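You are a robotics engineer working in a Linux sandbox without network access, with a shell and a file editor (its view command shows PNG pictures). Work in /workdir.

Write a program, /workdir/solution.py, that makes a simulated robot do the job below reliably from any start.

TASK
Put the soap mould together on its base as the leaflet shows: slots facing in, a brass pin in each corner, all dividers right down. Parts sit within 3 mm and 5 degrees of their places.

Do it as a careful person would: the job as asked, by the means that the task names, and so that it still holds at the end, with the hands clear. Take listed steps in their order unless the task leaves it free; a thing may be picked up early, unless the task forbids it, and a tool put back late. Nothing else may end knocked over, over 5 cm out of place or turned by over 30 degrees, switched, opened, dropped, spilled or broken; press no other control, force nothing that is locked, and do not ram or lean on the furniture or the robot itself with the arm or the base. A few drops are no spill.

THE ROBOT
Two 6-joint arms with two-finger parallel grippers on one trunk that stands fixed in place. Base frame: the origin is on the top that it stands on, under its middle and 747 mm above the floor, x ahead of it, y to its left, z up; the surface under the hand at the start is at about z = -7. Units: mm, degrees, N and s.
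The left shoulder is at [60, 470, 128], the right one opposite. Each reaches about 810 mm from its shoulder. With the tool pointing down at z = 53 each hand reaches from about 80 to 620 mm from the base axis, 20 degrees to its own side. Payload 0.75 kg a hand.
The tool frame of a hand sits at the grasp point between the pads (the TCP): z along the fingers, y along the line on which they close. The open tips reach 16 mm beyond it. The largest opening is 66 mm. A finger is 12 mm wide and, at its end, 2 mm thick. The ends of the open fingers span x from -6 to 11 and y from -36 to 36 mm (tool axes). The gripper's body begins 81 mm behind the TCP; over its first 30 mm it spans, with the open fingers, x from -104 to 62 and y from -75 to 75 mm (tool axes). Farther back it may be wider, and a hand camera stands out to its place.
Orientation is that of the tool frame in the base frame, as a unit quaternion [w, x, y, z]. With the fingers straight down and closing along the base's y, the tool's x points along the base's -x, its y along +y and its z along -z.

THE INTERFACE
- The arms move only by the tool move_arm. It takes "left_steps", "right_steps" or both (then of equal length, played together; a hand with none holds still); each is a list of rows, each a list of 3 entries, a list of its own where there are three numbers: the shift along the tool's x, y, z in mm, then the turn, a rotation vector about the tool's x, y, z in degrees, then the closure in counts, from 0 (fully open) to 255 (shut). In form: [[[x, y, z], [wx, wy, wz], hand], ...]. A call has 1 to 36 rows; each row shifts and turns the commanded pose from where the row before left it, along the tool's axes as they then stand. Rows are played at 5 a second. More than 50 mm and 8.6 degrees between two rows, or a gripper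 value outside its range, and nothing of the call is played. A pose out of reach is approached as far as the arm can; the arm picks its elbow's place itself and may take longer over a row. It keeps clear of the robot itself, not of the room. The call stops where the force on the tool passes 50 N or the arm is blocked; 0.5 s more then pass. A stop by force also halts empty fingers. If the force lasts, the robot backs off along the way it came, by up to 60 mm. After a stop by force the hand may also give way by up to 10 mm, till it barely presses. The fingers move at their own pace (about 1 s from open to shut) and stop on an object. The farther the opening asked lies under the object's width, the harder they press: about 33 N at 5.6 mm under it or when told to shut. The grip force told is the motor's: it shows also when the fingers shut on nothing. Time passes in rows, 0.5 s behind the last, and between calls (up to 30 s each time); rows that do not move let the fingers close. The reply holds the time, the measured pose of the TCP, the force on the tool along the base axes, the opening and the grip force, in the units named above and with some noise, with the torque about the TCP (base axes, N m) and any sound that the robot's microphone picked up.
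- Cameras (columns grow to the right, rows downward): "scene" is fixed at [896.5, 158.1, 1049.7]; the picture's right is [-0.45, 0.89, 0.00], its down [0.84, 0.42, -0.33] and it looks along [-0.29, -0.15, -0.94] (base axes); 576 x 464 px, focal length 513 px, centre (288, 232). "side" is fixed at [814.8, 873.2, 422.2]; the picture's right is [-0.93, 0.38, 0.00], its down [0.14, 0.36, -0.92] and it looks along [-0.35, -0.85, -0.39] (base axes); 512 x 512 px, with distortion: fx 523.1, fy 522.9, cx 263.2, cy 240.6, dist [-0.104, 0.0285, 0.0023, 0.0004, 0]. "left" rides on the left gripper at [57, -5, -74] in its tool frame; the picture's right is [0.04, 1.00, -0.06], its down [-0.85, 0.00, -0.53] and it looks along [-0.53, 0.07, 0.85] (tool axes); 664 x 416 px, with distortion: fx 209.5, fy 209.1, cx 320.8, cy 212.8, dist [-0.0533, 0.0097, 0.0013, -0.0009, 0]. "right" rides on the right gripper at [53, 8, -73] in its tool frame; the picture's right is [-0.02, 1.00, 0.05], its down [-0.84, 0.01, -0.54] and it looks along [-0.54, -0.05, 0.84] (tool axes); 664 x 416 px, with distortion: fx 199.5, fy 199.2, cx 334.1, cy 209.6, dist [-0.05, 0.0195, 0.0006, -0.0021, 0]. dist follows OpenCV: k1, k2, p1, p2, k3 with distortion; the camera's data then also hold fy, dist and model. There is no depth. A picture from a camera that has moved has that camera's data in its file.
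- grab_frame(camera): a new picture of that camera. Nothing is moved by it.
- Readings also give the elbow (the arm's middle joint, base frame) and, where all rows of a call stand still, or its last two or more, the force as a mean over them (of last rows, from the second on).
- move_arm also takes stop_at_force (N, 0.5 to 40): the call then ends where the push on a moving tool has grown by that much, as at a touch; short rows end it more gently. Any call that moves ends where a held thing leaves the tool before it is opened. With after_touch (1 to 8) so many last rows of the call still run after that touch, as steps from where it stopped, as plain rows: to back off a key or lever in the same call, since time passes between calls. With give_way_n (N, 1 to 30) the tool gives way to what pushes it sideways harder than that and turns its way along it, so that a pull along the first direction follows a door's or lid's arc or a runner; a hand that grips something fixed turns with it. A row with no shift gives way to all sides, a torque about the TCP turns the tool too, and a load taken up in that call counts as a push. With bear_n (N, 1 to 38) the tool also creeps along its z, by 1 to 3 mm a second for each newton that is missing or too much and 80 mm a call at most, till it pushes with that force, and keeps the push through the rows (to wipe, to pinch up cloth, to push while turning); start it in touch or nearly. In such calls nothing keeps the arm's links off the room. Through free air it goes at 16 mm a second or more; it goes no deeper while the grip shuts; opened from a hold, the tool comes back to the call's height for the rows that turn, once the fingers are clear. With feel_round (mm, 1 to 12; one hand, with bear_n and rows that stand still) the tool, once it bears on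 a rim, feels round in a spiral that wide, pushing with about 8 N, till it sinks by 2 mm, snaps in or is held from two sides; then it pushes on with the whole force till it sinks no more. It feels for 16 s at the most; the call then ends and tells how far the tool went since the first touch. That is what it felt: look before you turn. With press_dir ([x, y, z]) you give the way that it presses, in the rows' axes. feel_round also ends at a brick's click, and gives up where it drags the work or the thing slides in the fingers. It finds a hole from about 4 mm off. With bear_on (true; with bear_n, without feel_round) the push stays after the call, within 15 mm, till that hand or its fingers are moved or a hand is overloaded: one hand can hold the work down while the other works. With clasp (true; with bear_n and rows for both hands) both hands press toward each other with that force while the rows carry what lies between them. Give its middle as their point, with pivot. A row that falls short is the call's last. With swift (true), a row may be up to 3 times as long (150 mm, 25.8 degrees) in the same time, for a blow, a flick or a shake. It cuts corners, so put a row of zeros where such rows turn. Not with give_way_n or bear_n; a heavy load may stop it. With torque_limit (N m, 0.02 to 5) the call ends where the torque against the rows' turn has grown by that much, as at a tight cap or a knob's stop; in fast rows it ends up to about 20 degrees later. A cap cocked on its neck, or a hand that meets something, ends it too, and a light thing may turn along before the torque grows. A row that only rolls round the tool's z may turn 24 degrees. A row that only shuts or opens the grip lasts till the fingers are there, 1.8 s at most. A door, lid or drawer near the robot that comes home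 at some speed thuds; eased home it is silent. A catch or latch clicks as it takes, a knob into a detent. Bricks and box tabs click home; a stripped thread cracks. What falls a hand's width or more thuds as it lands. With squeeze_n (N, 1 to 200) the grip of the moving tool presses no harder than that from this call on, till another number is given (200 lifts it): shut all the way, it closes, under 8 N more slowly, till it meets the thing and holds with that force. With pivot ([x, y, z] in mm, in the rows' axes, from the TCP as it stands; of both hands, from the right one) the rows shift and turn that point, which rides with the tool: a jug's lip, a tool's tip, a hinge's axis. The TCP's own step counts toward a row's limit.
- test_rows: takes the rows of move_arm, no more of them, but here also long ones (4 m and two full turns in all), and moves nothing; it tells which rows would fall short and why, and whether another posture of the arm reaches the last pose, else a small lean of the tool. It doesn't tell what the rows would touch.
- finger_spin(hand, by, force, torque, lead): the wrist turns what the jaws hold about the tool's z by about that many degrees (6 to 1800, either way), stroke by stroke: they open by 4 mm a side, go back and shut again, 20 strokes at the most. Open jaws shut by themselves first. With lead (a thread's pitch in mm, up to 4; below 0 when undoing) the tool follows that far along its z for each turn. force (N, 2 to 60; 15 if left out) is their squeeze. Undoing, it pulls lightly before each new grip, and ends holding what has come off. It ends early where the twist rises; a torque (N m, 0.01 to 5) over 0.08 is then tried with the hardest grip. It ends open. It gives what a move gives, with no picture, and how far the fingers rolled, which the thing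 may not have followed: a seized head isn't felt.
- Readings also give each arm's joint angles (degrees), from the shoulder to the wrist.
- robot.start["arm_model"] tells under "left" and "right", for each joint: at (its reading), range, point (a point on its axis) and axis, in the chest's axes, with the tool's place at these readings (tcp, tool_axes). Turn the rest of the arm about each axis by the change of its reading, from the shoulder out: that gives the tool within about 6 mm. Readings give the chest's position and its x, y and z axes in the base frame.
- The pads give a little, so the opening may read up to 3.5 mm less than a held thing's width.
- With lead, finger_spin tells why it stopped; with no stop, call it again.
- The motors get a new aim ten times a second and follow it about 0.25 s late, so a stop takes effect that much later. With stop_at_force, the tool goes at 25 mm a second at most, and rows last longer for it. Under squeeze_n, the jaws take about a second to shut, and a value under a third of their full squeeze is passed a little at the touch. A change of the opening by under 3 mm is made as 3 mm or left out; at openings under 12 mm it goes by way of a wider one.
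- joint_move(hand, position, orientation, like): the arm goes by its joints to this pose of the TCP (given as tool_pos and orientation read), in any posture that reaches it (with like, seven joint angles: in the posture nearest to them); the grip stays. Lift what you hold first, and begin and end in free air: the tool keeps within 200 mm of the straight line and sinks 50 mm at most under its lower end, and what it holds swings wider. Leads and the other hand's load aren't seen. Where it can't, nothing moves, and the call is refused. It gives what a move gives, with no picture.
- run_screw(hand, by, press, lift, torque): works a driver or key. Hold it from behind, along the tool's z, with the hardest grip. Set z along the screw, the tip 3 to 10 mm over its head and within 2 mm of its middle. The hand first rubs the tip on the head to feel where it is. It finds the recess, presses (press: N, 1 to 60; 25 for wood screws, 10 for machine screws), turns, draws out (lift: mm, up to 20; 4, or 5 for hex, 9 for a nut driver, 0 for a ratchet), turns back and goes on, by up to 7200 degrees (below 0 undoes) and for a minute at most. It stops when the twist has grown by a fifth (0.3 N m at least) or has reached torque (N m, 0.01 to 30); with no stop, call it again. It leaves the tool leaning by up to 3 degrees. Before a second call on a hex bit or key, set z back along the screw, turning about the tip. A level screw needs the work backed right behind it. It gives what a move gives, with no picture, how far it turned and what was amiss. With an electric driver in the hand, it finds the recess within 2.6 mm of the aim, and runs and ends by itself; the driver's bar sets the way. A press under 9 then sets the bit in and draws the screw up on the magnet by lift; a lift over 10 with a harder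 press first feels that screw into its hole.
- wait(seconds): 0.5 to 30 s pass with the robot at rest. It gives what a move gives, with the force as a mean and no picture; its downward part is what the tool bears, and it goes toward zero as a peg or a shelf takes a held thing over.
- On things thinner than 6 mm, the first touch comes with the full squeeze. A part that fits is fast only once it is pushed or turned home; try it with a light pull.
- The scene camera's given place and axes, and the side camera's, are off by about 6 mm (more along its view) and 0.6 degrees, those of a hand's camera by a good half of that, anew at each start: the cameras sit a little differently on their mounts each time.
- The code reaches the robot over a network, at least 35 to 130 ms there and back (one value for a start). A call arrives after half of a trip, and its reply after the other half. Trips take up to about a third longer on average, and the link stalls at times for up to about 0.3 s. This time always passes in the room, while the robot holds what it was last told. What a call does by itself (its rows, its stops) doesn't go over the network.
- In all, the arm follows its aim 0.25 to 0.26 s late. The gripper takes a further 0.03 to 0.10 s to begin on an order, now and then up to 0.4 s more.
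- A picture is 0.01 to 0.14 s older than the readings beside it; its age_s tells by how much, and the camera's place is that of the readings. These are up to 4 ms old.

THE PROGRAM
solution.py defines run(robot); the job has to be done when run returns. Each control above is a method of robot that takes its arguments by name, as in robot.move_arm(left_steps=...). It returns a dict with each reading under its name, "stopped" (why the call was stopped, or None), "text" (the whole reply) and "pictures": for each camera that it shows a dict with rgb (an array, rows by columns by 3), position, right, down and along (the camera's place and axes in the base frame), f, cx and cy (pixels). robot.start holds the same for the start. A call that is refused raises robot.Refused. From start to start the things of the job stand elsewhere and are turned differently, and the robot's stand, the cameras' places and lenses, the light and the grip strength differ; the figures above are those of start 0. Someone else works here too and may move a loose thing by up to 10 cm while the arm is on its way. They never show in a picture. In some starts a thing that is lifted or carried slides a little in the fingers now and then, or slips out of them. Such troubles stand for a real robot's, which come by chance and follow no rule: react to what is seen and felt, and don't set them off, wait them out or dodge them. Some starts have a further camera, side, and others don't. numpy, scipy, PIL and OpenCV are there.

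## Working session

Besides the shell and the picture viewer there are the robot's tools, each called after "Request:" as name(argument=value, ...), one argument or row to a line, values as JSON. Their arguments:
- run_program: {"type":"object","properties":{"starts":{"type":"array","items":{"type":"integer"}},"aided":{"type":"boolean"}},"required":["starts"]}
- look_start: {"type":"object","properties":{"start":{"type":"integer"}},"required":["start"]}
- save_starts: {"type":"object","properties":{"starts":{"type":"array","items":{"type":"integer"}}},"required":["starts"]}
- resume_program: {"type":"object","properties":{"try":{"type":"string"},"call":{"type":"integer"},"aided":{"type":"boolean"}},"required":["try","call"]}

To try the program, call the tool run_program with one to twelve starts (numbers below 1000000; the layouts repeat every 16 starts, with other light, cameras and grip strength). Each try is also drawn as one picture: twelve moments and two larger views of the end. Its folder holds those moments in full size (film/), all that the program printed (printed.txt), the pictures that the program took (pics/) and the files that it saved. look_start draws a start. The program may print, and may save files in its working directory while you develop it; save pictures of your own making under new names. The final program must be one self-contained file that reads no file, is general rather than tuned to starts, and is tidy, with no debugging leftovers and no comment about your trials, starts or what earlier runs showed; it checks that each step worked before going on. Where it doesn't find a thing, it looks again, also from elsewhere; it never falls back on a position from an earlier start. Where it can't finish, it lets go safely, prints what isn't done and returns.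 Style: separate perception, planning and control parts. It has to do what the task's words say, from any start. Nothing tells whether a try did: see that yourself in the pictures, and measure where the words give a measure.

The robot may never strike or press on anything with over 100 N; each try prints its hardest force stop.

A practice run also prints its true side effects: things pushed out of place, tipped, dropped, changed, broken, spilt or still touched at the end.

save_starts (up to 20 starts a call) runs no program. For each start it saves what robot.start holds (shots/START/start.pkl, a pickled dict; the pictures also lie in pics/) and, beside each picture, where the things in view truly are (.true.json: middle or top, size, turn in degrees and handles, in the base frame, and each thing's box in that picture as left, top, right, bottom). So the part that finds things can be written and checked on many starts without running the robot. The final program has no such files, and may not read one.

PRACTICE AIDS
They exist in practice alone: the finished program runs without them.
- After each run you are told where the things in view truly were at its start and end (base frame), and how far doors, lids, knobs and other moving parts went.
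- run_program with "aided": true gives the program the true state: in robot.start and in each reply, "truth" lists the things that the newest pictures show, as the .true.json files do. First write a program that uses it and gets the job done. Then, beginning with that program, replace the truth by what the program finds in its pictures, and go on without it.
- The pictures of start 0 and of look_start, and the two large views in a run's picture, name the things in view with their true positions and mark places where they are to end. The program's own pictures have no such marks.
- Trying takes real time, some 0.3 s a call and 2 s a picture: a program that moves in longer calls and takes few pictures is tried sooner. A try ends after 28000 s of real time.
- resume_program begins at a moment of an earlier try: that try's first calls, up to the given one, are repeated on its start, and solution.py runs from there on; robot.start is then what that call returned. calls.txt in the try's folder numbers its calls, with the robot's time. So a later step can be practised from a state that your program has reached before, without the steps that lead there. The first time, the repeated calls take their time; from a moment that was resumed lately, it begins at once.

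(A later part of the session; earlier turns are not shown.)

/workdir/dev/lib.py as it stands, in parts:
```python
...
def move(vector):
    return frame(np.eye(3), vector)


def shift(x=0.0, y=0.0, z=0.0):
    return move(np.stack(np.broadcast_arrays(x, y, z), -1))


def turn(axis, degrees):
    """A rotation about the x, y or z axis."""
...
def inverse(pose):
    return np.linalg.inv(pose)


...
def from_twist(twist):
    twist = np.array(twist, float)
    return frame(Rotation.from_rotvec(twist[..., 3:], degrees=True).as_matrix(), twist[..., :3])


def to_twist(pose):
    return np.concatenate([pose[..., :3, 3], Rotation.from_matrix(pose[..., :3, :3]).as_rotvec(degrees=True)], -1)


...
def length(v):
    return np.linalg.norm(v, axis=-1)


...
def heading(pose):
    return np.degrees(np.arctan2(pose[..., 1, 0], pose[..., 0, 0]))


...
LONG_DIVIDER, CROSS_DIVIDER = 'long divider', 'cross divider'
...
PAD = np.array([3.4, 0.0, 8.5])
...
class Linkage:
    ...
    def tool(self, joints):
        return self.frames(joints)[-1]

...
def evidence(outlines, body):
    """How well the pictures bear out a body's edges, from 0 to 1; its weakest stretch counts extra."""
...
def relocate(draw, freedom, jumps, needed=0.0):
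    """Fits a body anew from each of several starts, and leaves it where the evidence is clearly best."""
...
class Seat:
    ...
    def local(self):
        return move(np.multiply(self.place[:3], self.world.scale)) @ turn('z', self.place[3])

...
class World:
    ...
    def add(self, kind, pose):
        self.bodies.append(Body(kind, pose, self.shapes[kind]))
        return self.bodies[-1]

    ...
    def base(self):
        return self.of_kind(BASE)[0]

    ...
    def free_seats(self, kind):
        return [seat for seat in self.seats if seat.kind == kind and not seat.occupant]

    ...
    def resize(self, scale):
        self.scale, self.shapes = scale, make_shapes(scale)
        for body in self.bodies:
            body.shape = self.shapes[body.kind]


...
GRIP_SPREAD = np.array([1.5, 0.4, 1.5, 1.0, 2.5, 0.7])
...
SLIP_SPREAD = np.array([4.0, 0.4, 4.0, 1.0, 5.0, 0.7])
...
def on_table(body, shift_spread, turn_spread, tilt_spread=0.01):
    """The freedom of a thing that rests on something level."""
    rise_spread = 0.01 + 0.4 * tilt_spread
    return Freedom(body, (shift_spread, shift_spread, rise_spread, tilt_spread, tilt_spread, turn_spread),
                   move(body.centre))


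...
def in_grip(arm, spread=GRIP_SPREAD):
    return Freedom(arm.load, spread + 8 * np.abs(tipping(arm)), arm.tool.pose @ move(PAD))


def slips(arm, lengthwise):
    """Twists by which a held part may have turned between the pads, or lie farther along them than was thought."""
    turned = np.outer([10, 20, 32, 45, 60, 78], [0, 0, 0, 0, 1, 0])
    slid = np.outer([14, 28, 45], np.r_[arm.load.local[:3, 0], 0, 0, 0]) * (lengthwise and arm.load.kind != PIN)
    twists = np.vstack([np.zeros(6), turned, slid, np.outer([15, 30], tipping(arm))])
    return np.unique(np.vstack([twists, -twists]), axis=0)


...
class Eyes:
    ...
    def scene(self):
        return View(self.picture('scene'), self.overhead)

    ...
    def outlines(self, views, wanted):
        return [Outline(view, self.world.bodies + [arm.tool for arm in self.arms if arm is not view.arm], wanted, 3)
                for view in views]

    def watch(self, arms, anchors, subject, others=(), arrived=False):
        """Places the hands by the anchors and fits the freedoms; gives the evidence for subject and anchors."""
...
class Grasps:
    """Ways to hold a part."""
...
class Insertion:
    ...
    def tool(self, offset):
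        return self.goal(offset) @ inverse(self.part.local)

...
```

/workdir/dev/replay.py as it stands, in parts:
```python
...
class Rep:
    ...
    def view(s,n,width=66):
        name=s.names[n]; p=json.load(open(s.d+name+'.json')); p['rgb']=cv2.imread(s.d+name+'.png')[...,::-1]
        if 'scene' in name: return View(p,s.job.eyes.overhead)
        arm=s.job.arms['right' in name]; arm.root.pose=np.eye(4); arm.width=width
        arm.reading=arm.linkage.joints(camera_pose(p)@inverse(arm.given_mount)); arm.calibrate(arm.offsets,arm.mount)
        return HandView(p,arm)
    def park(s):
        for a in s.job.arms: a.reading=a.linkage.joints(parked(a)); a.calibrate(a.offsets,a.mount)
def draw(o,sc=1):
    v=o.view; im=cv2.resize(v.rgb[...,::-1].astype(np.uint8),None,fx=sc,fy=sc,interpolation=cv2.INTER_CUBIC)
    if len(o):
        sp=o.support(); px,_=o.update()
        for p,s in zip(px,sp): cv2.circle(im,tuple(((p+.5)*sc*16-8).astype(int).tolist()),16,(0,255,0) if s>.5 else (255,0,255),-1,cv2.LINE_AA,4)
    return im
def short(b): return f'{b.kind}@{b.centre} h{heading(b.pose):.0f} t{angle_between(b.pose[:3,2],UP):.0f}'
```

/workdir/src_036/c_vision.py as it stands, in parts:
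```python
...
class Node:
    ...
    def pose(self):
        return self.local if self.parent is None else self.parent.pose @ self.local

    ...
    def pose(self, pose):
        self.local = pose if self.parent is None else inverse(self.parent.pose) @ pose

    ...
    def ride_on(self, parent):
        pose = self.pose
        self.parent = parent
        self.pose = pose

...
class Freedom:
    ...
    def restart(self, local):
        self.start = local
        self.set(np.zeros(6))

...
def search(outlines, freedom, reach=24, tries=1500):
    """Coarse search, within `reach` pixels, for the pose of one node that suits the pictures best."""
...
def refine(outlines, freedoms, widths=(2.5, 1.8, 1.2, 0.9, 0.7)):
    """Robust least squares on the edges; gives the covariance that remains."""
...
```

Request:
run_program(
  starts=[130,121,119,116,123,125,133,118],
)

```text
start 130: the program ran to its end; ended at 1415 s after 783 calls; force stops 0; side effects: none; picture: runs/037_start130/film.png
truly, at the start (base frame, mm): soap mould base middle [494.0, -83.0, 21.0], turned -103.0 degrees; long mould wall middle [441.0, -486.0, 37.0], turned -12.0 degrees; short mould wall middle [474.0, -335.0, 37.0], turned -12.0 degrees; long mould wall middle [452.0, -436.0, 37.0], turned -12.0 degrees; short mould wall middle [485.0, -285.0, 37.0], turned -12.0 degrees; long divider middle [463.0, -386.0, 34.0], turned -12.0 degrees; cross divider middle [432.0, 252.0, 44.0], turned -105.0 degrees; brass corner pin middle [566.0, 112.0, 16.0], turned 134.0 degrees; cross divider middle [466.0, 254.0, 44.0], turned -102.0 degrees; brass corner pin middle [625.0, 172.0, 50.0], turned 75.0 degrees; cross divider middle [525.0, 226.0, 44.0], turned -105.0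 degrees; brass corner pin middle [618.0, 235.0, 19.0], turned -13.0 degrees; cross divider middle [578.0, 215.0, 44.0], turned -112.0 degrees; brass corner pin middle [626.0, 300.0, 16.0], turned 160.0 degrees; soap mould leaflet middle [182.0, 5.0, 132.0], turned 71.0 degrees; mould wall board middle [463.0, -386.0, 13.0], turned 78.0 degrees
truly, at the end (base frame, mm): soap mould base middle [510.0, -98.0, 21.0], turned -101.0 degrees; long mould wall middle [588.0, -113.0, 59.0], turned 79.0 degrees; short mould wall middle [485.0, -225.0, 59.0], turned -11.0 degrees; long mould wall middle [433.0, -82.0, 59.0], turned -101.0 degrees; short mould wall middle [536.0, 29.0, 59.0], turned 169.0 degrees; long divider middle [511.0, -98.0, 62.0], turned 79.0 degrees; cross divider middle [496.0, -169.0, 72.0], turned 169.0 degrees; brass corner pin middle [407.0, -209.0, 62.0], turned 172.0 degrees; cross divider middle [515.0, -74.0, 72.0], turned 169.0 degrees; brass corner pin middle [459.0, 45.0, 62.0], turned -21.0 degrees; cross divider middle [525.0, -27.0, 72.0], turned 169.0 degrees; brass corner pin middle [563.0, -240.0, 62.0], turned 56.0 degrees; cross divider middle [505.0, -122.0, 72.0], turned 169.0 degrees; brass corner pin middle [613.0, 14.0, 62.0], turned 54.0 degrees; mould wall board middle [462.0, -388.0, 13.0], turned 78.0 degrees
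Looking again: the base is not seen where it should be.
The mould is assembled.

start 121: the program ran to its end; ended at 1467 s after 862 calls; force stops 0; side effects: none; picture: runs/037_start121/film.png
truly, at the start (base frame, mm): soap mould base middle [448.0, 0.0, 15.0], turned 87.0 degrees; long mould wall middle [435.0, -391.0, 29.0], turned -7.0 degrees; short mould wall middle [442.0, -253.0, 29.0], turned -6.0 degrees; long mould wall middle [432.0, -344.0, 29.0], turned -6.0 degrees; short mould wall middle [447.0, -207.0, 29.0], turned -6.0 degrees; long divider middle [437.0, -304.0, 27.0], turned -13.0 degrees; cross divider middle [417.0, 338.0, 35.0], turned -102.0 degrees; brass corner pin middle [691.0, 221.0, 1.0], turned -59.0 degrees; cross divider middle [453.0, 326.0, 35.0], turned -114.0 degrees; brass corner pin middle [601.0, 244.0, 41.0], turned 35.0 degrees; cross divider middle [509.0, 293.0, 35.0], turned 75.0 degrees; brass corner pin middle [583.0, 287.0, 13.0], turned -48.0 degrees; cross divider middle [551.0, 282.0, 35.0], turned 75.0 degrees; brass corner pin middle [624.0, 337.0, 41.0], turned 75.0 degrees; soap mould leaflet middle [187.0, -29.0, 128.0], turned 86.0 degrees; divider board middle [519.0, 291.0, 15.0], turned 75.0 degrees
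truly, at the end (base frame, mm): soap mould base middle [426.0, 15.0, 15.0], turned 75.0 degrees; long mould wall middle [495.0, -4.0, 49.0], turned 75.0 degrees; short mould wall middle [457.0, 127.0, 49.0], turned 165.0 degrees; long mould wall middle [357.0, 34.0, 49.0], turned -106.0 degrees; short mould wall middle [395.0, -97.0, 49.0], turned -15.0 degrees; long divider middle [426.0, 15.0, 52.0], turned 74.0 degrees; cross divider middle [444.0, 78.0, 60.0], turned -15.0 degrees; brass corner pin middle [464.0, -116.0, 52.0], turned 5.0 degrees; cross divider middle [432.0, 36.0, 60.0], turned -15.0 degrees; brass corner pin middle [388.0, 146.0, 52.0], turned -73.0 degrees; cross divider middle [421.0, -6.0, 60.0], turned 164.0 degrees; brass corner pin middle [326.0, -78.0, 52.0], turned -126.0 degrees; cross divider middle [409.0, -48.0, 60.0], turned -15.0 degrees; brass corner pin middle [525.0, 108.0, 52.0], turned -36.0 degrees; mould wall board middle [437.0, -299.0, 8.0], turned 84.0 degrees
Looking again: the pin has turned in the fingers.
The mould is assembled.

start 119: the program ran to its end; ended at 1549 s after 796 calls; force stops 0; side effects: none; picture: runs/037_start119/film.png
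truly, at the start (base frame, mm): soap mould base middle [526.0, 68.0, 18.0], turned -159.0 degrees; long mould wall middle [570.0, -316.0, 33.0], turned 1.0 degrees; short mould wall middle [568.0, -173.0, 33.0], turned 1.0 degrees; long mould wall middle [569.0, -268.0, 33.0], turned 1.0 degrees; short mould wall middle [568.0, -126.0, 33.0], turned 1.0 degrees; long divider middle [553.0, -217.0, 30.0], turned 8.0 degrees; cross divider middle [310.0, 321.0, 39.0], turned -82.0 degrees; brass corner pin middle [579.0, 272.0, 4.0], turned -178.0 degrees; cross divider middle [391.0, 322.0, 39.0], turned -86.0 degrees; brass corner pin middle [522.0, 333.0, 45.0], turned 101.0 degrees; cross divider middle [431.0, 332.0, 39.0], turned -76.0 degrees; brass corner pin middle [485.0, 399.0, 16.0], turned -170.0 degrees; cross divider middle [475.0, 342.0, 39.0], turned -78.0 degrees; brass corner pin middle [493.0, 446.0, 18.0], turned 105.0 degrees; soap mould leaflet middle [199.0, 23.0, 131.0], turned 106.0 degrees; mould wall board middle [569.0, -221.0, 11.0], turned 91.0 degrees
truly, at the end (base frame, mm): soap mould base middle [493.0, 81.0, 18.0], turned -158.0 degrees; long mould wall middle [520.0, 12.0, 54.0], turned 22.0 degrees; short mould wall middle [381.0, 36.0, 54.0], turned -68.0 degrees; long mould wall middle [465.0, 149.0, 54.0], turned -158.0 degrees; short mould wall middle [604.0, 125.0, 54.0], turned 112.0 degrees; long divider middle [493.0, 80.0, 56.0], turned -158.0 degrees; cross divider middle [472.0, 72.0, 65.0], turned 112.0 degrees; brass corner pin middle [408.0, -33.0, 56.0], turned 26.0 degrees; cross divider middle [555.0, 105.0, 65.0], turned -68.0 degrees; brass corner pin middle [354.0, 105.0, 56.0], turned 42.0 degrees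; cross divider middle [514.0, 89.0, 65.0], turned -68.0 degrees; brass corner pin middle [577.0, 194.0, 56.0], turned 13.0 degrees; cross divider middle [430.0, 56.0, 65.0], turned -68.0 degrees; brass corner pin middle [632.0, 57.0, 56.0], turned 89.0 degrees; divider board middle [424.0, 339.0, 18.0], turned 101.0 degrees
Looking again: the left arm cannot go straight there.
Looking again: the pin is not seen where it should be.
Looking again: the left arm cannot go straight there.
The mould is assembled.

start 116: the program ran to its end; ended at 1781 s after 913 calls; force stops 0; side effects: none; picture: runs/037_start116/film.png
truly, at the start (base frame, mm): soap mould base middle [459.0, -43.0, 12.0], turned 109.0 degrees; long mould wall middle [441.0, -493.0, 27.0], turned -12.0 degrees; short mould wall middle [482.0, -348.0, 27.0], turned -12.0 degrees; long mould wall middle [452.0, -444.0, 27.0], turned -12.0 degrees; short mould wall middle [483.0, -298.0, 27.0], turned -12.0 degrees; long divider middle [453.0, -388.0, 25.0], turned -5.0 degrees; cross divider middle [372.0, 269.0, 34.0], turned -90.0 degrees; brass corner pin middle [650.0, 117.0, -3.0], turned 132.0 degrees; cross divider middle [448.0, 237.0, 34.0], turned 81.0 degrees; brass corner pin middle [589.0, 223.0, 40.0], turned 39.0 degrees; cross divider middle [480.0, 256.0, 34.0], turned -93.0 degrees; brass corner pin middle [589.0, 277.0, 40.0], turned 87.0 degrees; cross divider middle [533.0, 249.0, 34.0], turned -86.0 degrees; brass corner pin middle [545.0, 343.0, 9.0], turned -155.0 degrees; soap mould leaflet middle [164.0, -91.0, 123.0], turned 85.0 degrees; mould wall board middle [462.0, -395.0, 4.0], turned 78.0 degrees
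truly, at the end (base frame, mm): soap mould base middle [432.0, 13.0, 12.0], turned 91.0 degrees; long mould wall middle [510.0, 14.0, 49.0], turned 91.0 degrees; short mould wall middle [435.0, -113.0, 49.0], turned 1.0 degrees; long mould wall middle [355.0, 12.0, 49.0], turned -89.0 degrees; short mould wall middle [430.0, 139.0, 49.0], turned -179.0 degrees; long divider middle [433.0, 13.0, 52.0], turned 91.0 degrees; cross divider middle [432.0, 36.0, 61.0], turned 1.0 degrees; brass corner pin middle [512.0, -111.0, 52.0], turned -118.0 degrees; cross divider middle [431.0, 83.0, 61.0], turned 1.0 degrees; brass corner pin middle [507.0, 141.0, 52.0], turned 3.0 degrees; cross divider middle [433.0, -11.0, 61.0], turned 1.0 degrees; brass corner pin middle [353.0, 137.0, 52.0], turned 169.0 degrees; cross divider middle [434.0, -57.0, 61.0], turned 1.0 degrees; brass corner pin middle [358.0, -114.0, 52.0], turned -165.0 degrees; mould wall board middle [462.0, -396.0, 4.0], turned 78.0 degrees
Looking again: something is in the way of the pin.
Looking again: the cross divider is not seen where it should be.
Looking again: the base is not seen where it should be.
Looking again: the right arm cannot go straight there.
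The mould is assembled.

start 123: the program ran to its end; ended at 1355 s after 760 calls; force stops 0; side effects: none; picture: runs/037_start123/film.png
truly, at the start (base frame, mm): soap mould base middle [495.0, -72.0, 18.0], turned 0.0 degrees; long mould wall middle [506.0, -453.0, 32.0], turned 6.0 degrees; short mould wall middle [491.0, -317.0, 32.0], turned 6.0 degrees; long mould wall middle [501.0, -408.0, 32.0], turned 6.0 degrees; short mould wall middle [487.0, -271.0, 32.0], turned 6.0 degrees; long divider middle [489.0, -376.0, 30.0], turned 6.0 degrees; cross divider middle [442.0, 220.0, 38.0], turned -97.0 degrees; brass corner pin middle [646.0, 101.0, 5.0], turned -60.0 degrees; cross divider middle [485.0, 215.0, 38.0], turned -97.0 degrees; brass corner pin middle [624.0, 176.0, 44.0], turned 83.0 degrees; cross divider middle [527.0, 210.0, 38.0], turned -97.0 degrees; brass corner pin middle [630.0, 221.0, 44.0], turned 158.0 degrees; cross divider middle [570.0, 205.0, 38.0], turned 83.0 degrees; brass corner pin middle [610.0, 276.0, 31.0], turned -88.0 degrees; soap mould leaflet middle [193.0, -84.0, 131.0], turned 79.0 degrees; mould wall board middle [496.0, -362.0, 11.0], turned 96.0 degrees
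truly, at the end (base frame, mm): soap mould base middle [460.0, -64.0, 18.0], turned -11.0 degrees; long mould wall middle [474.0, 6.0, 52.0], turned 169.0 degrees; short mould wall middle [347.0, -43.0, 52.0], turned -101.0 degrees; long mould wall middle [448.0, -133.0, 52.0], turned -11.0 degrees; short mould wall middle [574.0, -85.0, 52.0], turned 79.0 degrees; long divider middle [461.0, -64.0, 54.0], turned 170.0 degrees; cross divider middle [397.0, -52.0, 63.0], turned 79.0 degrees; brass corner pin middle [561.0, -155.0, 54.0], turned -107.0 degrees; cross divider middle [439.0, -60.0, 63.0], turned -101.0 degrees; brass corner pin middle [334.0, -112.0, 54.0], turned 65.0 degrees; cross divider middle [525.0, -75.0, 63.0], turned -101.0 degrees; brass corner pin middle [360.0, 27.0, 54.0], turned 23.0 degrees; cross divider middle [482.0, -67.0, 63.0], turned 79.0 degrees; brass corner pin middle [587.0, -15.0, 54.0], turned -126.0 degrees; mould wall board middle [496.0, -362.0, 11.0], turned 96.0 degrees
Looking again: the left arm stopped: stopped in row 7 (left hand): the held thing left the tool; the commanded pose is now the measured one.
The mould is assembled.

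start 125: the program ran to its end; ended at 1512 s after 868 calls; force stops 0; side effects: none; picture: runs/037_start125/film.png
truly, at the start (base frame, mm): soap mould base middle [511.0, -71.0, 16.0], turned -23.0 degrees; long mould wall middle [446.0, -449.0, 31.0], turned -8.0 degrees; short mould wall middle [466.0, -302.0, 31.0], turned -8.0 degrees; long mould wall middle [453.0, -400.0, 31.0], turned -8.0 degrees; short mould wall middle [472.0, -253.0, 31.0], turned -7.0 degrees; long divider middle [459.0, -351.0, 29.0], turned -8.0 degrees; cross divider middle [439.0, 230.0, 38.0], turned -84.0 degrees; brass corner pin middle [549.0, 117.0, 8.0], turned -111.0 degrees; cross divider middle [479.0, 227.0, 38.0], turned -91.0 degrees; brass corner pin middle [632.0, 198.0, 44.0], turned 89.0 degrees; cross divider middle [511.0, 227.0, 38.0], turned -89.0 degrees; brass corner pin middle [635.0, 249.0, 44.0], turned 129.0 degrees; cross divider middle [572.0, 225.0, 38.0], turned 111.0 degrees; brass corner pin middle [634.0, 302.0, 44.0], turned 89.0 degrees; soap mould leaflet middle [178.0, 20.0, 128.0], turned 78.0 degrees; mould wall board middle [459.0, -351.0, 9.0], turned 82.0 degrees
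truly, at the end (base frame, mm): soap mould base middle [471.0, -80.0, 16.0], turned -10.0 degrees; long mould wall middle [484.0, -5.0, 53.0], turned 170.0 degrees; short mould wall middle [594.0, -101.0, 53.0], turned 80.0 degrees; long mould wall middle [458.0, -156.0, 53.0], turned -10.0 degrees; short mould wall middle [347.0, -60.0, 53.0], turned -100.0 degrees; long divider middle [471.0, -80.0, 56.0], turned 170.0 degrees; cross divider middle [495.0, -83.0, 65.0], turned -100.0 degrees; brass corner pin middle [335.0, -135.0, 56.0], turned 33.0 degrees; cross divider middle [540.0, -92.0, 65.0], turned -99.0 degrees; brass corner pin middle [581.0, -177.0, 56.0], turned 16.0 degrees; cross divider middle [402.0, -69.0, 65.0], turned -100.0 degrees; brass corner pin middle [607.0, -26.0, 56.0], turned 121.0 degrees; cross divider middle [449.0, -76.0, 65.0], turned 80.0 degrees; brass corner pin middle [360.0, 16.0, 56.0], turned -12.0 degrees; mould wall board middle [459.0, -351.0, 9.0], turned 82.0 degrees
The mould is assembled.

start 133: the program ran to its end; ended at 1275 s after 703 calls; force stops 0; side effects: none; picture: runs/037_start133/film.png
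truly, at the start (base frame, mm): soap mould base middle [487.0, 45.0, 15.0], turned 7.0 degrees; long mould wall middle [471.0, -346.0, 30.0], turned 11.0 degrees; short mould wall middle [445.0, -207.0, 30.0], turned 11.0 degrees; long mould wall middle [462.0, -299.0, 30.0], turned 11.0 degrees; short mould wall middle [436.0, -161.0, 30.0], turned 11.0 degrees; long divider middle [454.0, -253.0, 28.0], turned 11.0 degrees; cross divider middle [377.0, 343.0, 37.0], turned 83.0 degrees; brass corner pin middle [539.0, 219.0, 12.0], turned 52.0 degrees; cross divider middle [437.0, 332.0, 37.0], turned 65.0 degrees; brass corner pin middle [572.0, 280.0, 42.0], turned 83.0 degrees; cross divider middle [485.0, 314.0, 37.0], turned -97.0 degrees; brass corner pin middle [545.0, 337.0, 14.0], turned 148.0 degrees; cross divider middle [517.0, 312.0, 37.0], turned -97.0 degrees; brass corner pin middle [539.0, 403.0, 10.0], turned -42.0 degrees; soap mould leaflet middle [177.0, -1.0, 129.0], turned 90.0 degrees; mould wall board middle [454.0, -253.0, 9.0], turned 101.0 degrees
truly, at the end (base frame, mm): soap mould base middle [472.0, 12.0, 15.0], turned 27.0 degrees; long mould wall middle [505.0, -53.0, 51.0], turned 27.0 degrees; short mould wall middle [366.0, -41.0, 51.0], turned -63.0 degrees; long mould wall middle [439.0, 77.0, 51.0], turned -153.0 degrees; short mould wall middle [578.0, 66.0, 51.0], turned 117.0 degrees; long divider middle [472.0, 12.0, 53.0], turned 27.0 degrees; cross divider middle [413.0, -18.0, 62.0], turned 117.0 degrees; brass corner pin middle [545.0, 130.0, 53.0], turned -179.0 degrees; cross divider middle [452.0, 3.0, 62.0], turned 117.0 degrees; brass corner pin middle [334.0, 24.0, 53.0], turned 46.0 degrees; cross divider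 middle [532.0, 41.0, 62.0], turned 117.0 degrees; brass corner pin middle [611.0, 0.0, 53.0], turned -116.0 degrees; cross divider middle [492.0, 21.0, 62.0], turned 117.0 degrees; brass corner pin middle [399.0, -106.0, 53.0], turned 93.0 degrees; divider board middle [483.0, 315.0, 15.0], turned 83.0 degrees
The mould is assembled.

start 118: the program ran to its end; ended at 1632 s after 857 calls; force stops 0; side effects: none; picture: runs/037_start118/film.png
truly, at the start (base frame, mm): soap mould base middle [507.0, -58.0, 13.0], turned 60.0 degrees; long mould wall middle [434.0, -461.0, 28.0], turned -13.0 degrees; short mould wall middle [467.0, -319.0, 28.0], turned 168.0 degrees; long mould wall middle [445.0, -414.0, 28.0], turned -13.0 degrees; short mould wall middle [478.0, -272.0, 28.0], turned -13.0 degrees; long divider middle [456.0, -366.0, 26.0], turned -13.0 degrees; cross divider middle [418.0, 258.0, 35.0], turned -102.0 degrees; brass corner pin middle [643.0, 97.0, 0.0], turned 134.0 degrees; cross divider middle [476.0, 246.0, 35.0], turned -100.0 degrees; brass corner pin middle [621.0, 193.0, 41.0], turned 79.0 degrees; cross divider middle [503.0, 244.0, 35.0], turned -101.0 degrees; brass corner pin middle [630.0, 243.0, 41.0], turned 79.0 degrees; cross divider middle [566.0, 229.0, 35.0], turned -101.0 degrees; brass corner pin middle [623.0, 324.0, 6.0], turned 121.0 degrees; soap mould leaflet middle [159.0, -53.0, 126.0], turned 81.0 degrees; mould wall board middle [456.0, -366.0, 6.0], turned 77.0 degrees
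truly, at the end (base frame, mm): soap mould base middle [470.0, -51.0, 13.0], turned 39.0 degrees; long mould wall middle [422.0, 7.0, 50.0], turned -141.0 degrees; short mould wall middle [565.0, 26.0, 50.0], turned 129.0 degrees; long mould wall middle [518.0, -109.0, 50.0], turned 39.0 degrees; short mould wall middle [375.0, -129.0, 50.0], turned -51.0 degrees; long divider middle [470.0, -51.0, 52.0], turned 39.0 degrees; cross divider middle [523.0, -8.0, 61.0], turned -51.0 degrees; brass corner pin middle [328.0, -70.0, 52.0], turned 133.0 degrees; cross divider middle [453.0, -66.0, 61.0], turned -51.0 degrees; brass corner pin middle [518.0, 84.0, 52.0], turned 43.0 degrees; cross divider middle [488.0, -37.0, 61.0], turned -51.0 degrees; brass corner pin middle [613.0, -32.0, 52.0], turned 29.0 degrees; cross divider middle [417.0, -95.0, 61.0], turned -50.0 degrees; brass corner pin middle [423.0, -186.0, 52.0], turned 73.0 degrees; mould wall board middle [456.0, -366.0, 6.0], turned 77.0 degrees
Looking again: something is in the way of the pin.
Looking again: the base is not seen where it should be.
Looking again: the left arm stopped: stopped in row 11 (left hand): the held thing left the tool; the commanded pose is now the measured one.
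Looking again: the cross divider is not seen where it should be.
The mould is assembled.
```

```bash
cd /workdir; export OMP_NUM_THREADS=1 OPENBLAS_NUM_THREADS=1; cp -r src src_037; python dev/chk.py <<'E'
130: 510 -98 21 -101, 588 -113 59 79, 485 -225 59 -11, 433 -82 59 -101, 536 29 59 169, 511 -98 62 79, 496 -169 72 169, 407 -209 62 172, 515 -74 72 169, 459 45 62 -21, 525 -27 72 169, 563 -240 62 56, 505 -122 72 169, 613 14 62 54
121: 426 15 15 75, 495 -4 49 75, 457 127 49 165, 357 34 49 -106, 395 -97 49 -15, 426 15 52 74, 444 78 60 -15, 464 -116 52 5, 432 36 60 -15, 388 146 52 -73, 421 -6 60 164, 326 -78 52 -126, 409 -48 60 -15, 525 108 52 -36
119: 493 81 18 -158, 520 12 54 22, 381 36 54 -68, 465 149 54 -158, 604 125 54 112, 493 80 56 -158, 472 72 65 112, 408 -33 56 26, 555 105 65 -68, 354 105 56 42, 514 89 65 -68, 577 194 56 13, 430 56 65 -68, 632 57 56 89
116: 432 13 12 91, 510 14 49 91, 435 -113 49 1, 355 12 49 -89, 430 139 49 -179, 433 13 52 91, 432 36 61 1, 512 -111 52 -118, 431 83 61 1, 507 141 52 3, 433 -11 61 1, 353 137 52 169, 434 -57 61 1, 358 -114 52 -165
123: 460 -64 18 -11, 474 6 52 169, 347 -43 52 -101, 448 -133 52 -11, 574 -85 52 79, 461 -64 54 170, 397 -52 63 79, 561 -155 54 -107, 439 -60 63 -101, 334 -112 54 65, 525 -75 63 -101, 360 27 54 23, 482 -67 63 79, 587 -15 54 -126
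125: 471 -80 16 -10, 484 -5 53 170, 594 -101 53 80, 458 -156 53 -10, 347 -60 53 -100, 471 -80 56 170, 495 -83 65 -100, 335 -135 56 33, 540 -92 65 -99, 581 -177 56 16, 402 -69 65 -100, 607 -26 56 121, 449 -76 65 80, 360 16 56 -12
133: 472 12 15 27, 505 -53 51 27, 366 -41 51 -63, 439 77 51 -153, 578 66 51 117, 472 12 53 27, 413 -18 62 117, 545 130 53 -179, 452 3 62 117, 334 24 53 46, 532 41 62 117, 611 0 53 -116, 492 21 62 117, 399 -106 53 93
118: 470 -51 13 39, 422 7 50 -141, 565 26 50 129, 518 -109 50 39, 375 -129 50 -51, 470 -51 52 39, 523 -8 61 -51, 328 -70 52 133, 453 -66 61 -51, 518 84 52 43, 488 -37 61 -51, 613 -32 52 29, 417 -95 61 -50, 423 -186 52 73
E
for s in 116 130 118; do grep -n "scene" runs/037_start$s/calls.txt | cut -c1-60 | tr '\n' ';'; echo; done
python - <<'E'
import glob,cv2,numpy as np,os
fs=sorted(glob.glob('/workdir/runs/037_start116/pics/*scene.png'),key=lambda f:int(os.path.basename(f).split('_')[0])); print([os.path.basename(f) for f in fs])
ims=[cv2.resize(cv2.imread(f)[0:330,30:430],None,fx=1.25,fy=1.25,interpolation=cv2.INTER_CUBIC) for f in fs[-6:]]
cv2.imwrite('/workdir/v/a.png',np.vstack([np.hstack(ims[:3]),np.hstack(ims[3:])]))
E
```

```text
130 scale 1.070 seats 13/13 beside<=2.2 height -0.2..+0.4 turn<=0
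121 scale 0.961 seats 13/13 beside<=1.5 height -0.5..+0.3 turn<=1
119 scale 0.996 seats 13/13 beside<=1.4 height -0.1..+0.4 turn<=0
116 scale 1.040 seats 13/13 beside<=1.1 height -0.2..+0.3 turn<=0
123 scale 0.956 seats 13/13 beside<=2.0 height -0.5..-0.1 turn<=1
125 scale 1.034 seats 13/13 beside<=1.9 height +0.1..+0.5 turn<=1
133 scale 0.979 seats 13/13 beside<=1.4 height +0.6..+1.0 turn<=0
118 scale 1.011 seats 13/13 beside<=1.0 height +0.2..+0.9 turn<=1



['000_scene.png', '004_scene.png', '005_scene.png', '060_scene.png', '452_scene.png', '789_scene.png', '816_scene.png', '858_scene.png']
```

View /workdir/v/a.png

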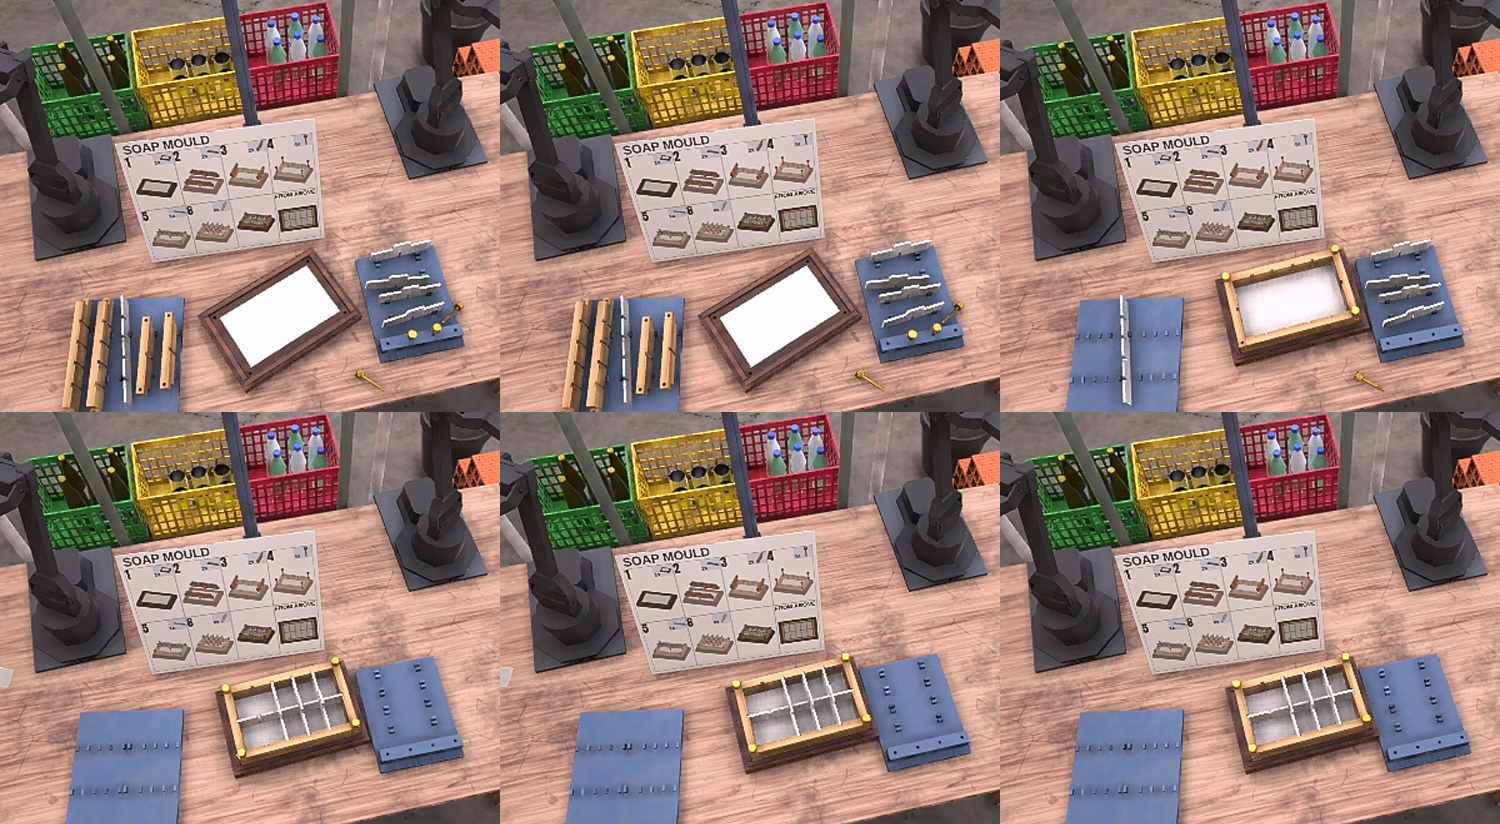

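Request:
save_starts(
  starts=[116,130,118,119],
)

```text
shots/116: start.pkl, pics/000_scene.true.json, pics/000_right.true.json, pics/000_left.true.json, pics/000_side.true.json
shots/130: start.pkl, pics/000_scene.true.json, pics/000_right.true.json, pics/000_left.true.json, pics/000_side.true.json
shots/118: start.pkl, pics/000_scene.true.json, pics/000_right.true.json, pics/000_left.true.json, pics/000_side.true.json
shots/119: start.pkl, pics/000_scene.true.json, pics/000_right.true.json, pics/000_left.true.json, pics/000_side.true.json
```

```bash
cd /workdir; cat dev/replay.py; sed -n 786,815p runs/037_start116/calls.txt | cut -c1-170; ls runs/037_start116/pics | grep png | awk -F_ '$1>=770 && $1<=816' | tr '\n' ' '
```

```text
# rebuilds a calibrated Job from the pictures of a plain run (needs shots/START/start.pkl)
import sys,glob,json,pickle,os,cv2,numpy as np
sys.path.insert(0,'/workdir/dev')
import lib; from lib import *
np.set_printoptions(precision=1,suppress=True,linewidth=200)
class R: Refused=KeyError
class Rep:
    def __init__(s,run):
        s.d=f'/workdir/runs/{run}/pics/'; r=R(); r.start=pickle.load(open(f"/workdir/shots/{run.split('start')[1]}/start.pkl",'rb'))
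        s.job=j=Job(r); s.names={int(os.path.basename(f).split('_')[0]):os.path.basename(f)[:-4] for f in glob.glob(s.d+'*.png')}
        sc=[n for n in sorted(s.names) if n and 'scene' in s.names[n]]; s.scenes=sc
        j.eyes.find_stands(s.view(sc[0])); ns=[n for n in sorted(s.names) if sc[1]<n<sc[2]]
        vs=[s.view(n,(66,66,20)[k%3]) for k,n in enumerate(ns)]; scene=s.view(sc[2])
        c=Calibration(j.world,j.arms,[scene],vs); f=f'/workdir/v/cal{run}.npy'
        if os.path.exists(f): c.values=np.load(f); c.adopt()
        else: print('cal',c.run()); np.save(f,c.values)
        j.eyes.find_leaflet(scene); s.survey=[scene]+vs
    def view(s,n,width=66):
        name=s.names[n]; p=json.load(open(s.d+name+'.json')); p['rgb']=cv2.imread(s.d+name+'.png')[...,::-1]
        if 'scene' in name: return View(p,s.job.eyes.overhead)
        arm=s.job.arms['right' in name]; arm.root.pose=np.eye(4); arm.width=width
        arm.reading=arm.linkage.joints(camera_pose(p)@inverse(arm.given_mount)); arm.calibrate(arm.offsets,arm.mount)
        return HandView(p,arm)
    def park(s):
        for a in s.job.arms: a.reading=a.linkage.joints(parked(a)); a.calibrate(a.offsets,a.mount)
def draw(o,sc=1):
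    v=o.view; im=cv2.resize(v.rgb[...,::-1].astype(np.uint8),None,fx=sc,fy=sc,interpolation=cv2.INTER_CUBIC)
    if len(o):
        sp=o.support(); px,_=o.update()
        for p,s in zip(px,sp): cv2.circle(im,tuple(((p+.5)*sc*16-8).astype(int).tolist()),16,(0,255,0) if s>.5 else (255,0,255),-1,cv2.LINE_AA,4)
    return im
def short(b): return f'{b.kind}@{b.centre} h{heading(b.pose):.0f} t{angle_between(b.pose[:3,2],UP):.0f}'
786 1509.4 s grab_frame
787 1511.2 s move_arm
788 1512.3 s move_arm
789 1514.1 s move_arm
790 1515.8 s move_arm
791 1517.8 s move_arm
792 1523.0 s move_arm
793 1523.0 s grab_frame
794 1525.5 s move_arm
795 1530.6 s move_arm
796 1530.6 s grab_frame
797 1530.7 s grab_frame
798 1534.0 s move_arm
799 1536.2 s move_arm
800 1541.3 s move_arm
801 1546.9 s move_arm
802 1547.0 s grab_frame
803 1555.6 s move_arm
804 1558.2 s move_arm
805 1560.0 s move_arm
806 1560.0 s grab_frame
807 1567.9 s move_arm
808 1569.3 s move_arm
809 1569.3 s grab_frame
810 1572.2 s move_arm
811 1572.2 s grab_frame
812 1577.4 s move_arm
813 1582.6 s move_arm
814 1587.7 s move_arm
815 1587.7 s grab_frame
770_left.png 771_right.png 777_right.png 781_right.png 782_left.png 789_scene.png 792_left.png 796_left.png 798_left.png 803_right.png 804_left.png 808_right.png 809_left.png 816_scene.png 
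```

```bash
cd /workdir; cat > dev/pics.py <<'E'
# python dev/pics.py RUN from to [cols] : sheet of a plain run's pictures
import sys,glob,os,cv2,numpy as np
fs=sorted(glob.glob(f'/workdir/runs/{sys.argv[1]}/pics/*.png'),key=lambda f:int(os.path.basename(f).split('_')[0]))
a,b=int(sys.argv[2]),int(sys.argv[3]); c=int(sys.argv[4]) if len(sys.argv)>4 else 4; w=1600//c
ims=[]
for f in fs:
    n=os.path.basename(f)[:-4]
    if a<=int(n.split('_')[0])<=b:
        im=cv2.resize(cv2.imread(f),(w,w*416//664),interpolation=cv2.INTER_AREA); cv2.putText(im,n,(4,16),0,.55,(0,255,255),2); ims.append(im)
while len(ims)%c: ims.append(ims[0]*0)
cv2.imwrite('/workdir/v/a.png',np.vstack([np.hstack(ims[i:i+c]) for i in range(0,len(ims),c)]))
E
python dev/pics.py 037_start116 764 810 4
```

```text
(no output)
```

View /workdir/v/a.png

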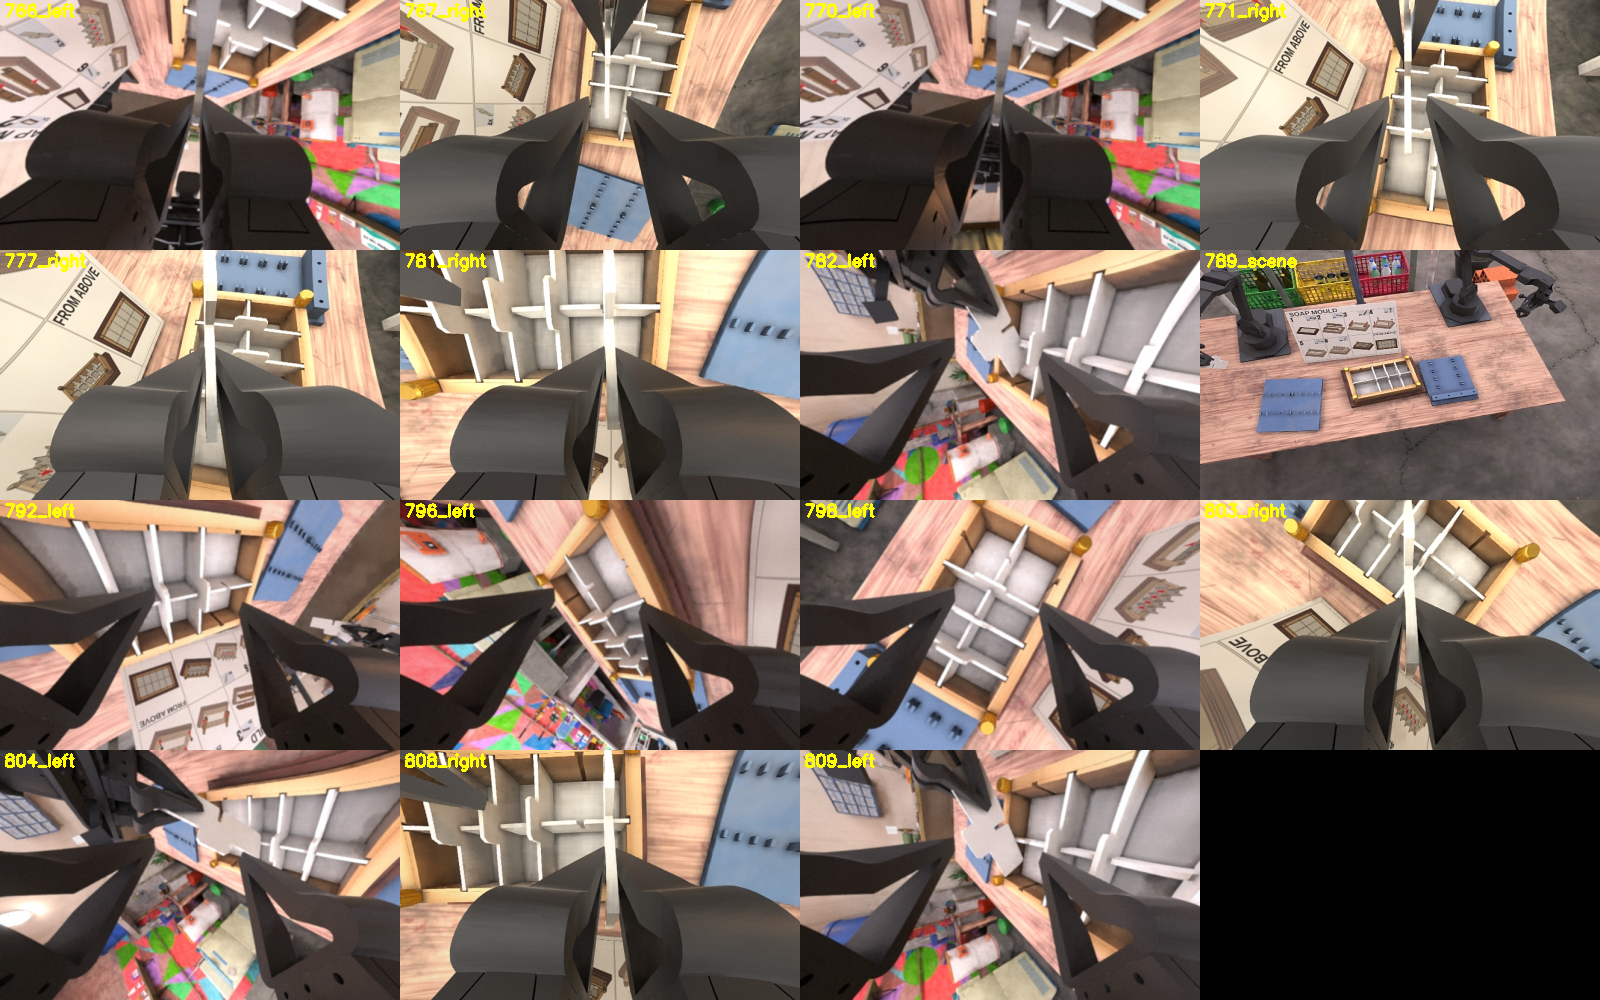

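```bash
cd /workdir/dev; export OMP_NUM_THREADS=1 OPENBLAS_NUM_THREADS=1; sed -n '/^def search/,/^$/p;/^class Freedom/,/^def /p' ../src/c_vision.py | head -70; cat > t_116.py <<'E'
from replay import *
rp=Rep('037_start116'); j=rp.job; w=j.world; L,Rr=j.arms
for s in w.seats:
    if s.kind!=CROSS_DIVIDER: w.add(s.kind,s.pose).ride_on(w.base)
w.base.pose=shift(432,-3,w.base.pose[2,3])@turn('z',94+180*round((heading(w.base.pose)-94)/180))
for s in sorted(w.free_seats(CROSS_DIVIDER),key=lambda s:-s.pose[1,3])[:3]: w.add(s.kind,s.pose).ride_on(w.base)
rp.park(); sc=rp.view(789); relocate(partial(j.eyes.outlines,[sc],w.mould),on_table(w.base,8,3),np.zeros((1,6))); print(short(w.base))
seat=w.free_seats(CROSS_DIVIDER)[0]
def setup(a,b):
    vs={'right':rp.view(a,3),'left':rp.view(b)}; j.eyes.of=lambda arm:vs[arm.side]; return vs
setup(781,782)
print('tool in seat',to_twist(inverse(seat.pose)@Rr.tool.pose@move(PAD)),(inverse(seat.pose)@Rr.tool.pose)[:3,2])
part=w.add(CROSS_DIVIDER,seat.pose@shift(z=40.5*w.scale+14)); part.ride_on(Rr.tool); Rr.load=part; Rr.grasp=Grasps(inverse(part.local),4.1,14,0,0); l0=part.local
setup(808,809); print('tool in seat',to_twist(inverse(seat.pose)@Rr.tool.pose@move(PAD)),(inverse(seat.pose)@Rr.tool.pose)[:3,2])
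if __name__=='__main__':
  ims=[]
  for a,b in ((781,782),(803,804)):
    vs=setup(a,b); part.local=l0; part.in_doubt=a==803
    r=j.eyes.watch([Rr,L],w.mould,in_grip(Rr,1.3*GRIP_SPREAD),arrived=True); print(a,r[:2],to_twist(move(-PAD)@part.local@inverse(l0)@move(PAD)))
    ims.append(np.hstack([draw(o) for o in r.outlines]))
    f=in_grip(Rr,SLIP_SPREAD); part.local=l0
    for jump in slips(Rr,True):
        f.restart(l0); f=in_grip(Rr,SLIP_SPREAD); f.restart(l0@f.offset@from_twist(jump)@inverse(f.offset)); d=lambda:j.eyes.outlines(list(vs.values()),[part])
        search(d(),f); o=d(); refine(o,[f]); print('  ',jump[4],round(length(jump[:3])),'%.2f'%evidence(o,part),[(len(x),round(evidence([x],part),2)) for x in o],to_twist(move(-PAD)@part.local@inverse(l0)@move(PAD))) if evidence(o,part)>.22 else 0
  cv2.imwrite('/workdir/v/a.png',np.vstack(ims))
E
time python t_116.py | sed 's/np.float64//g'
```

```text
class Freedom:
    """How far a node may be from where it is believed to be: six spreads, in a frame of choice."""

    def __init__(self, node, spread, axes=None):
        self.node, self.spread = node, np.array(spread, float)
        axes = frame(node.pose[:3, :3], node.centre) if axes is None else axes
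        self.offset = inverse(node.pose) @ axes
        self.restart(node.local)

    def restart(self, local):
        self.start = local
        self.set(np.zeros(6))

    def set(self, twist):
        self.twist = twist
        self.node.local = self.start @ self.offset @ from_twist(twist) @ inverse(self.offset)

    def motion(self, points):
        """How the points move with each of the six freedoms."""
        axes = self.node.pose @ self.offset
        directions = axes[:3, :3].T
        swing = np.cross(directions[None], (points - axes[:3, 3])[:, None]) * np.pi / 180
        return np.concatenate([np.broadcast_to(directions, swing.shape), swing], 1)


def camera_pose(picture):
def search(outlines, freedom, reach=24, tries=1500):
    """Coarse search, within `reach` pixels, for the pose of one node that suits the pictures best."""
    rng = np.random.default_rng(0)
    cell, half = max(1.0, reach / 16), min(16, int(reach))
    size = 2 * half + 1
    grid = np.mgrid[-half:half + 1, -half:half + 1].reshape(2, -1).T[:, ::-1] * cell
    patches, flows = [], []
    for outline in outlines:
        pixels, normals = outline.update()
        flow = outline.flow(freedom)
        mine = rng.permutation(np.flatnonzero(flow.any((1, 2))))[:360 // len(outlines)]
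        if len(mine):
            spots, probe = pixels[mine, None] + grid, normals[mine, None] * (0.5 + cell * 0.7)
            step = lookup(outline.view.tone, spots + probe) - lookup(outline.view.tone, spots - probe)
            step *= outline.channels[mine, None]
            patches.append(likeness(step, outline.step[mine, None]).reshape(-1, size, size))
            flows.append(flow[mine] / cell)
    if not patches:
        return
    patches, flow = np.concatenate(patches), np.concatenate(flows).astype(np.float32)
    patches[:, [0, -1]] = patches[:, :, [0, -1]] = 0
    first = np.arange(len(flow)) * size * size
    trials = rng.normal(size=(tries, 6)) * freedom.spread
    for blur, shrink in ((2.5, 0.35), (1.6, 0.18), (1.0, 0.1), (0.6, 0.05), (0.5, 0.0)):
        trials[0] = freedom.twist
        smooth = cv2.GaussianBlur(patches.reshape(-1, size), (0, 0), blur).ravel() * (0.6 + blur * 0.7)
        moves = np.tensordot((trials - freedom.twist).astype(np.float32), flow, (1, 1))
        cells = np.clip(moves + half + 0.5, 0, size - 1).astype(np.int32)
        score = smooth[first + cells[..., 1] * size + cells[..., 0]].mean(1)
        score -= 0.003 * ((trials / freedom.spread) ** 2).sum(1)
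        best = trials[np.argsort(-score)[:20]]
        jitter = rng.normal(size=(400, 6)) * np.where(rng.random((400, 6)) < 0.1, 1.0, shrink)
        trials = np.vstack([best[:1], best, np.repeat(best, 20, 0) + jitter * freedom.spread])
    freedom.set(best[0])

cal True
base@[437.1  -8.8  12.5] h-88 t0
tool in seat [-40.5  -1.   86.8 176.4   0.5  31.8] [ 0.3 -0.  -0.9]
tool in seat [-44.6  -0.1  94.9 172.5  -1.3  47.7] [ 0.5 -0.  -0.9]
781 ((0.5745850972468295), (0.5314761387979731)) [  5.7   0.2 -16.5   0.9 -38.    0.2]
   -32.0 0 0.62 [(1, 0.0), (149, (0.63))] [  5.7   0.1 -16.5   0.7 -38.    0.1]
   -20.0 0 0.37 [(11, (0.07)), (158, (0.38))] [  5.5   0.1 -16.9   0.8 -37.7   0.1]
803 ((0.16033734001923772), (0.2960708432224607)) [-2.7 -0.2  6.5  0.3 -5.6 -0.1]
   -45.0 0 0.44 [(50, (0.44)), (184, (0.33))] [ 11.9   0.1  -9.    0.5 -46.6   0. ]
real	0m27.154s
user	0m24.435s
sys	0m1.903s
```

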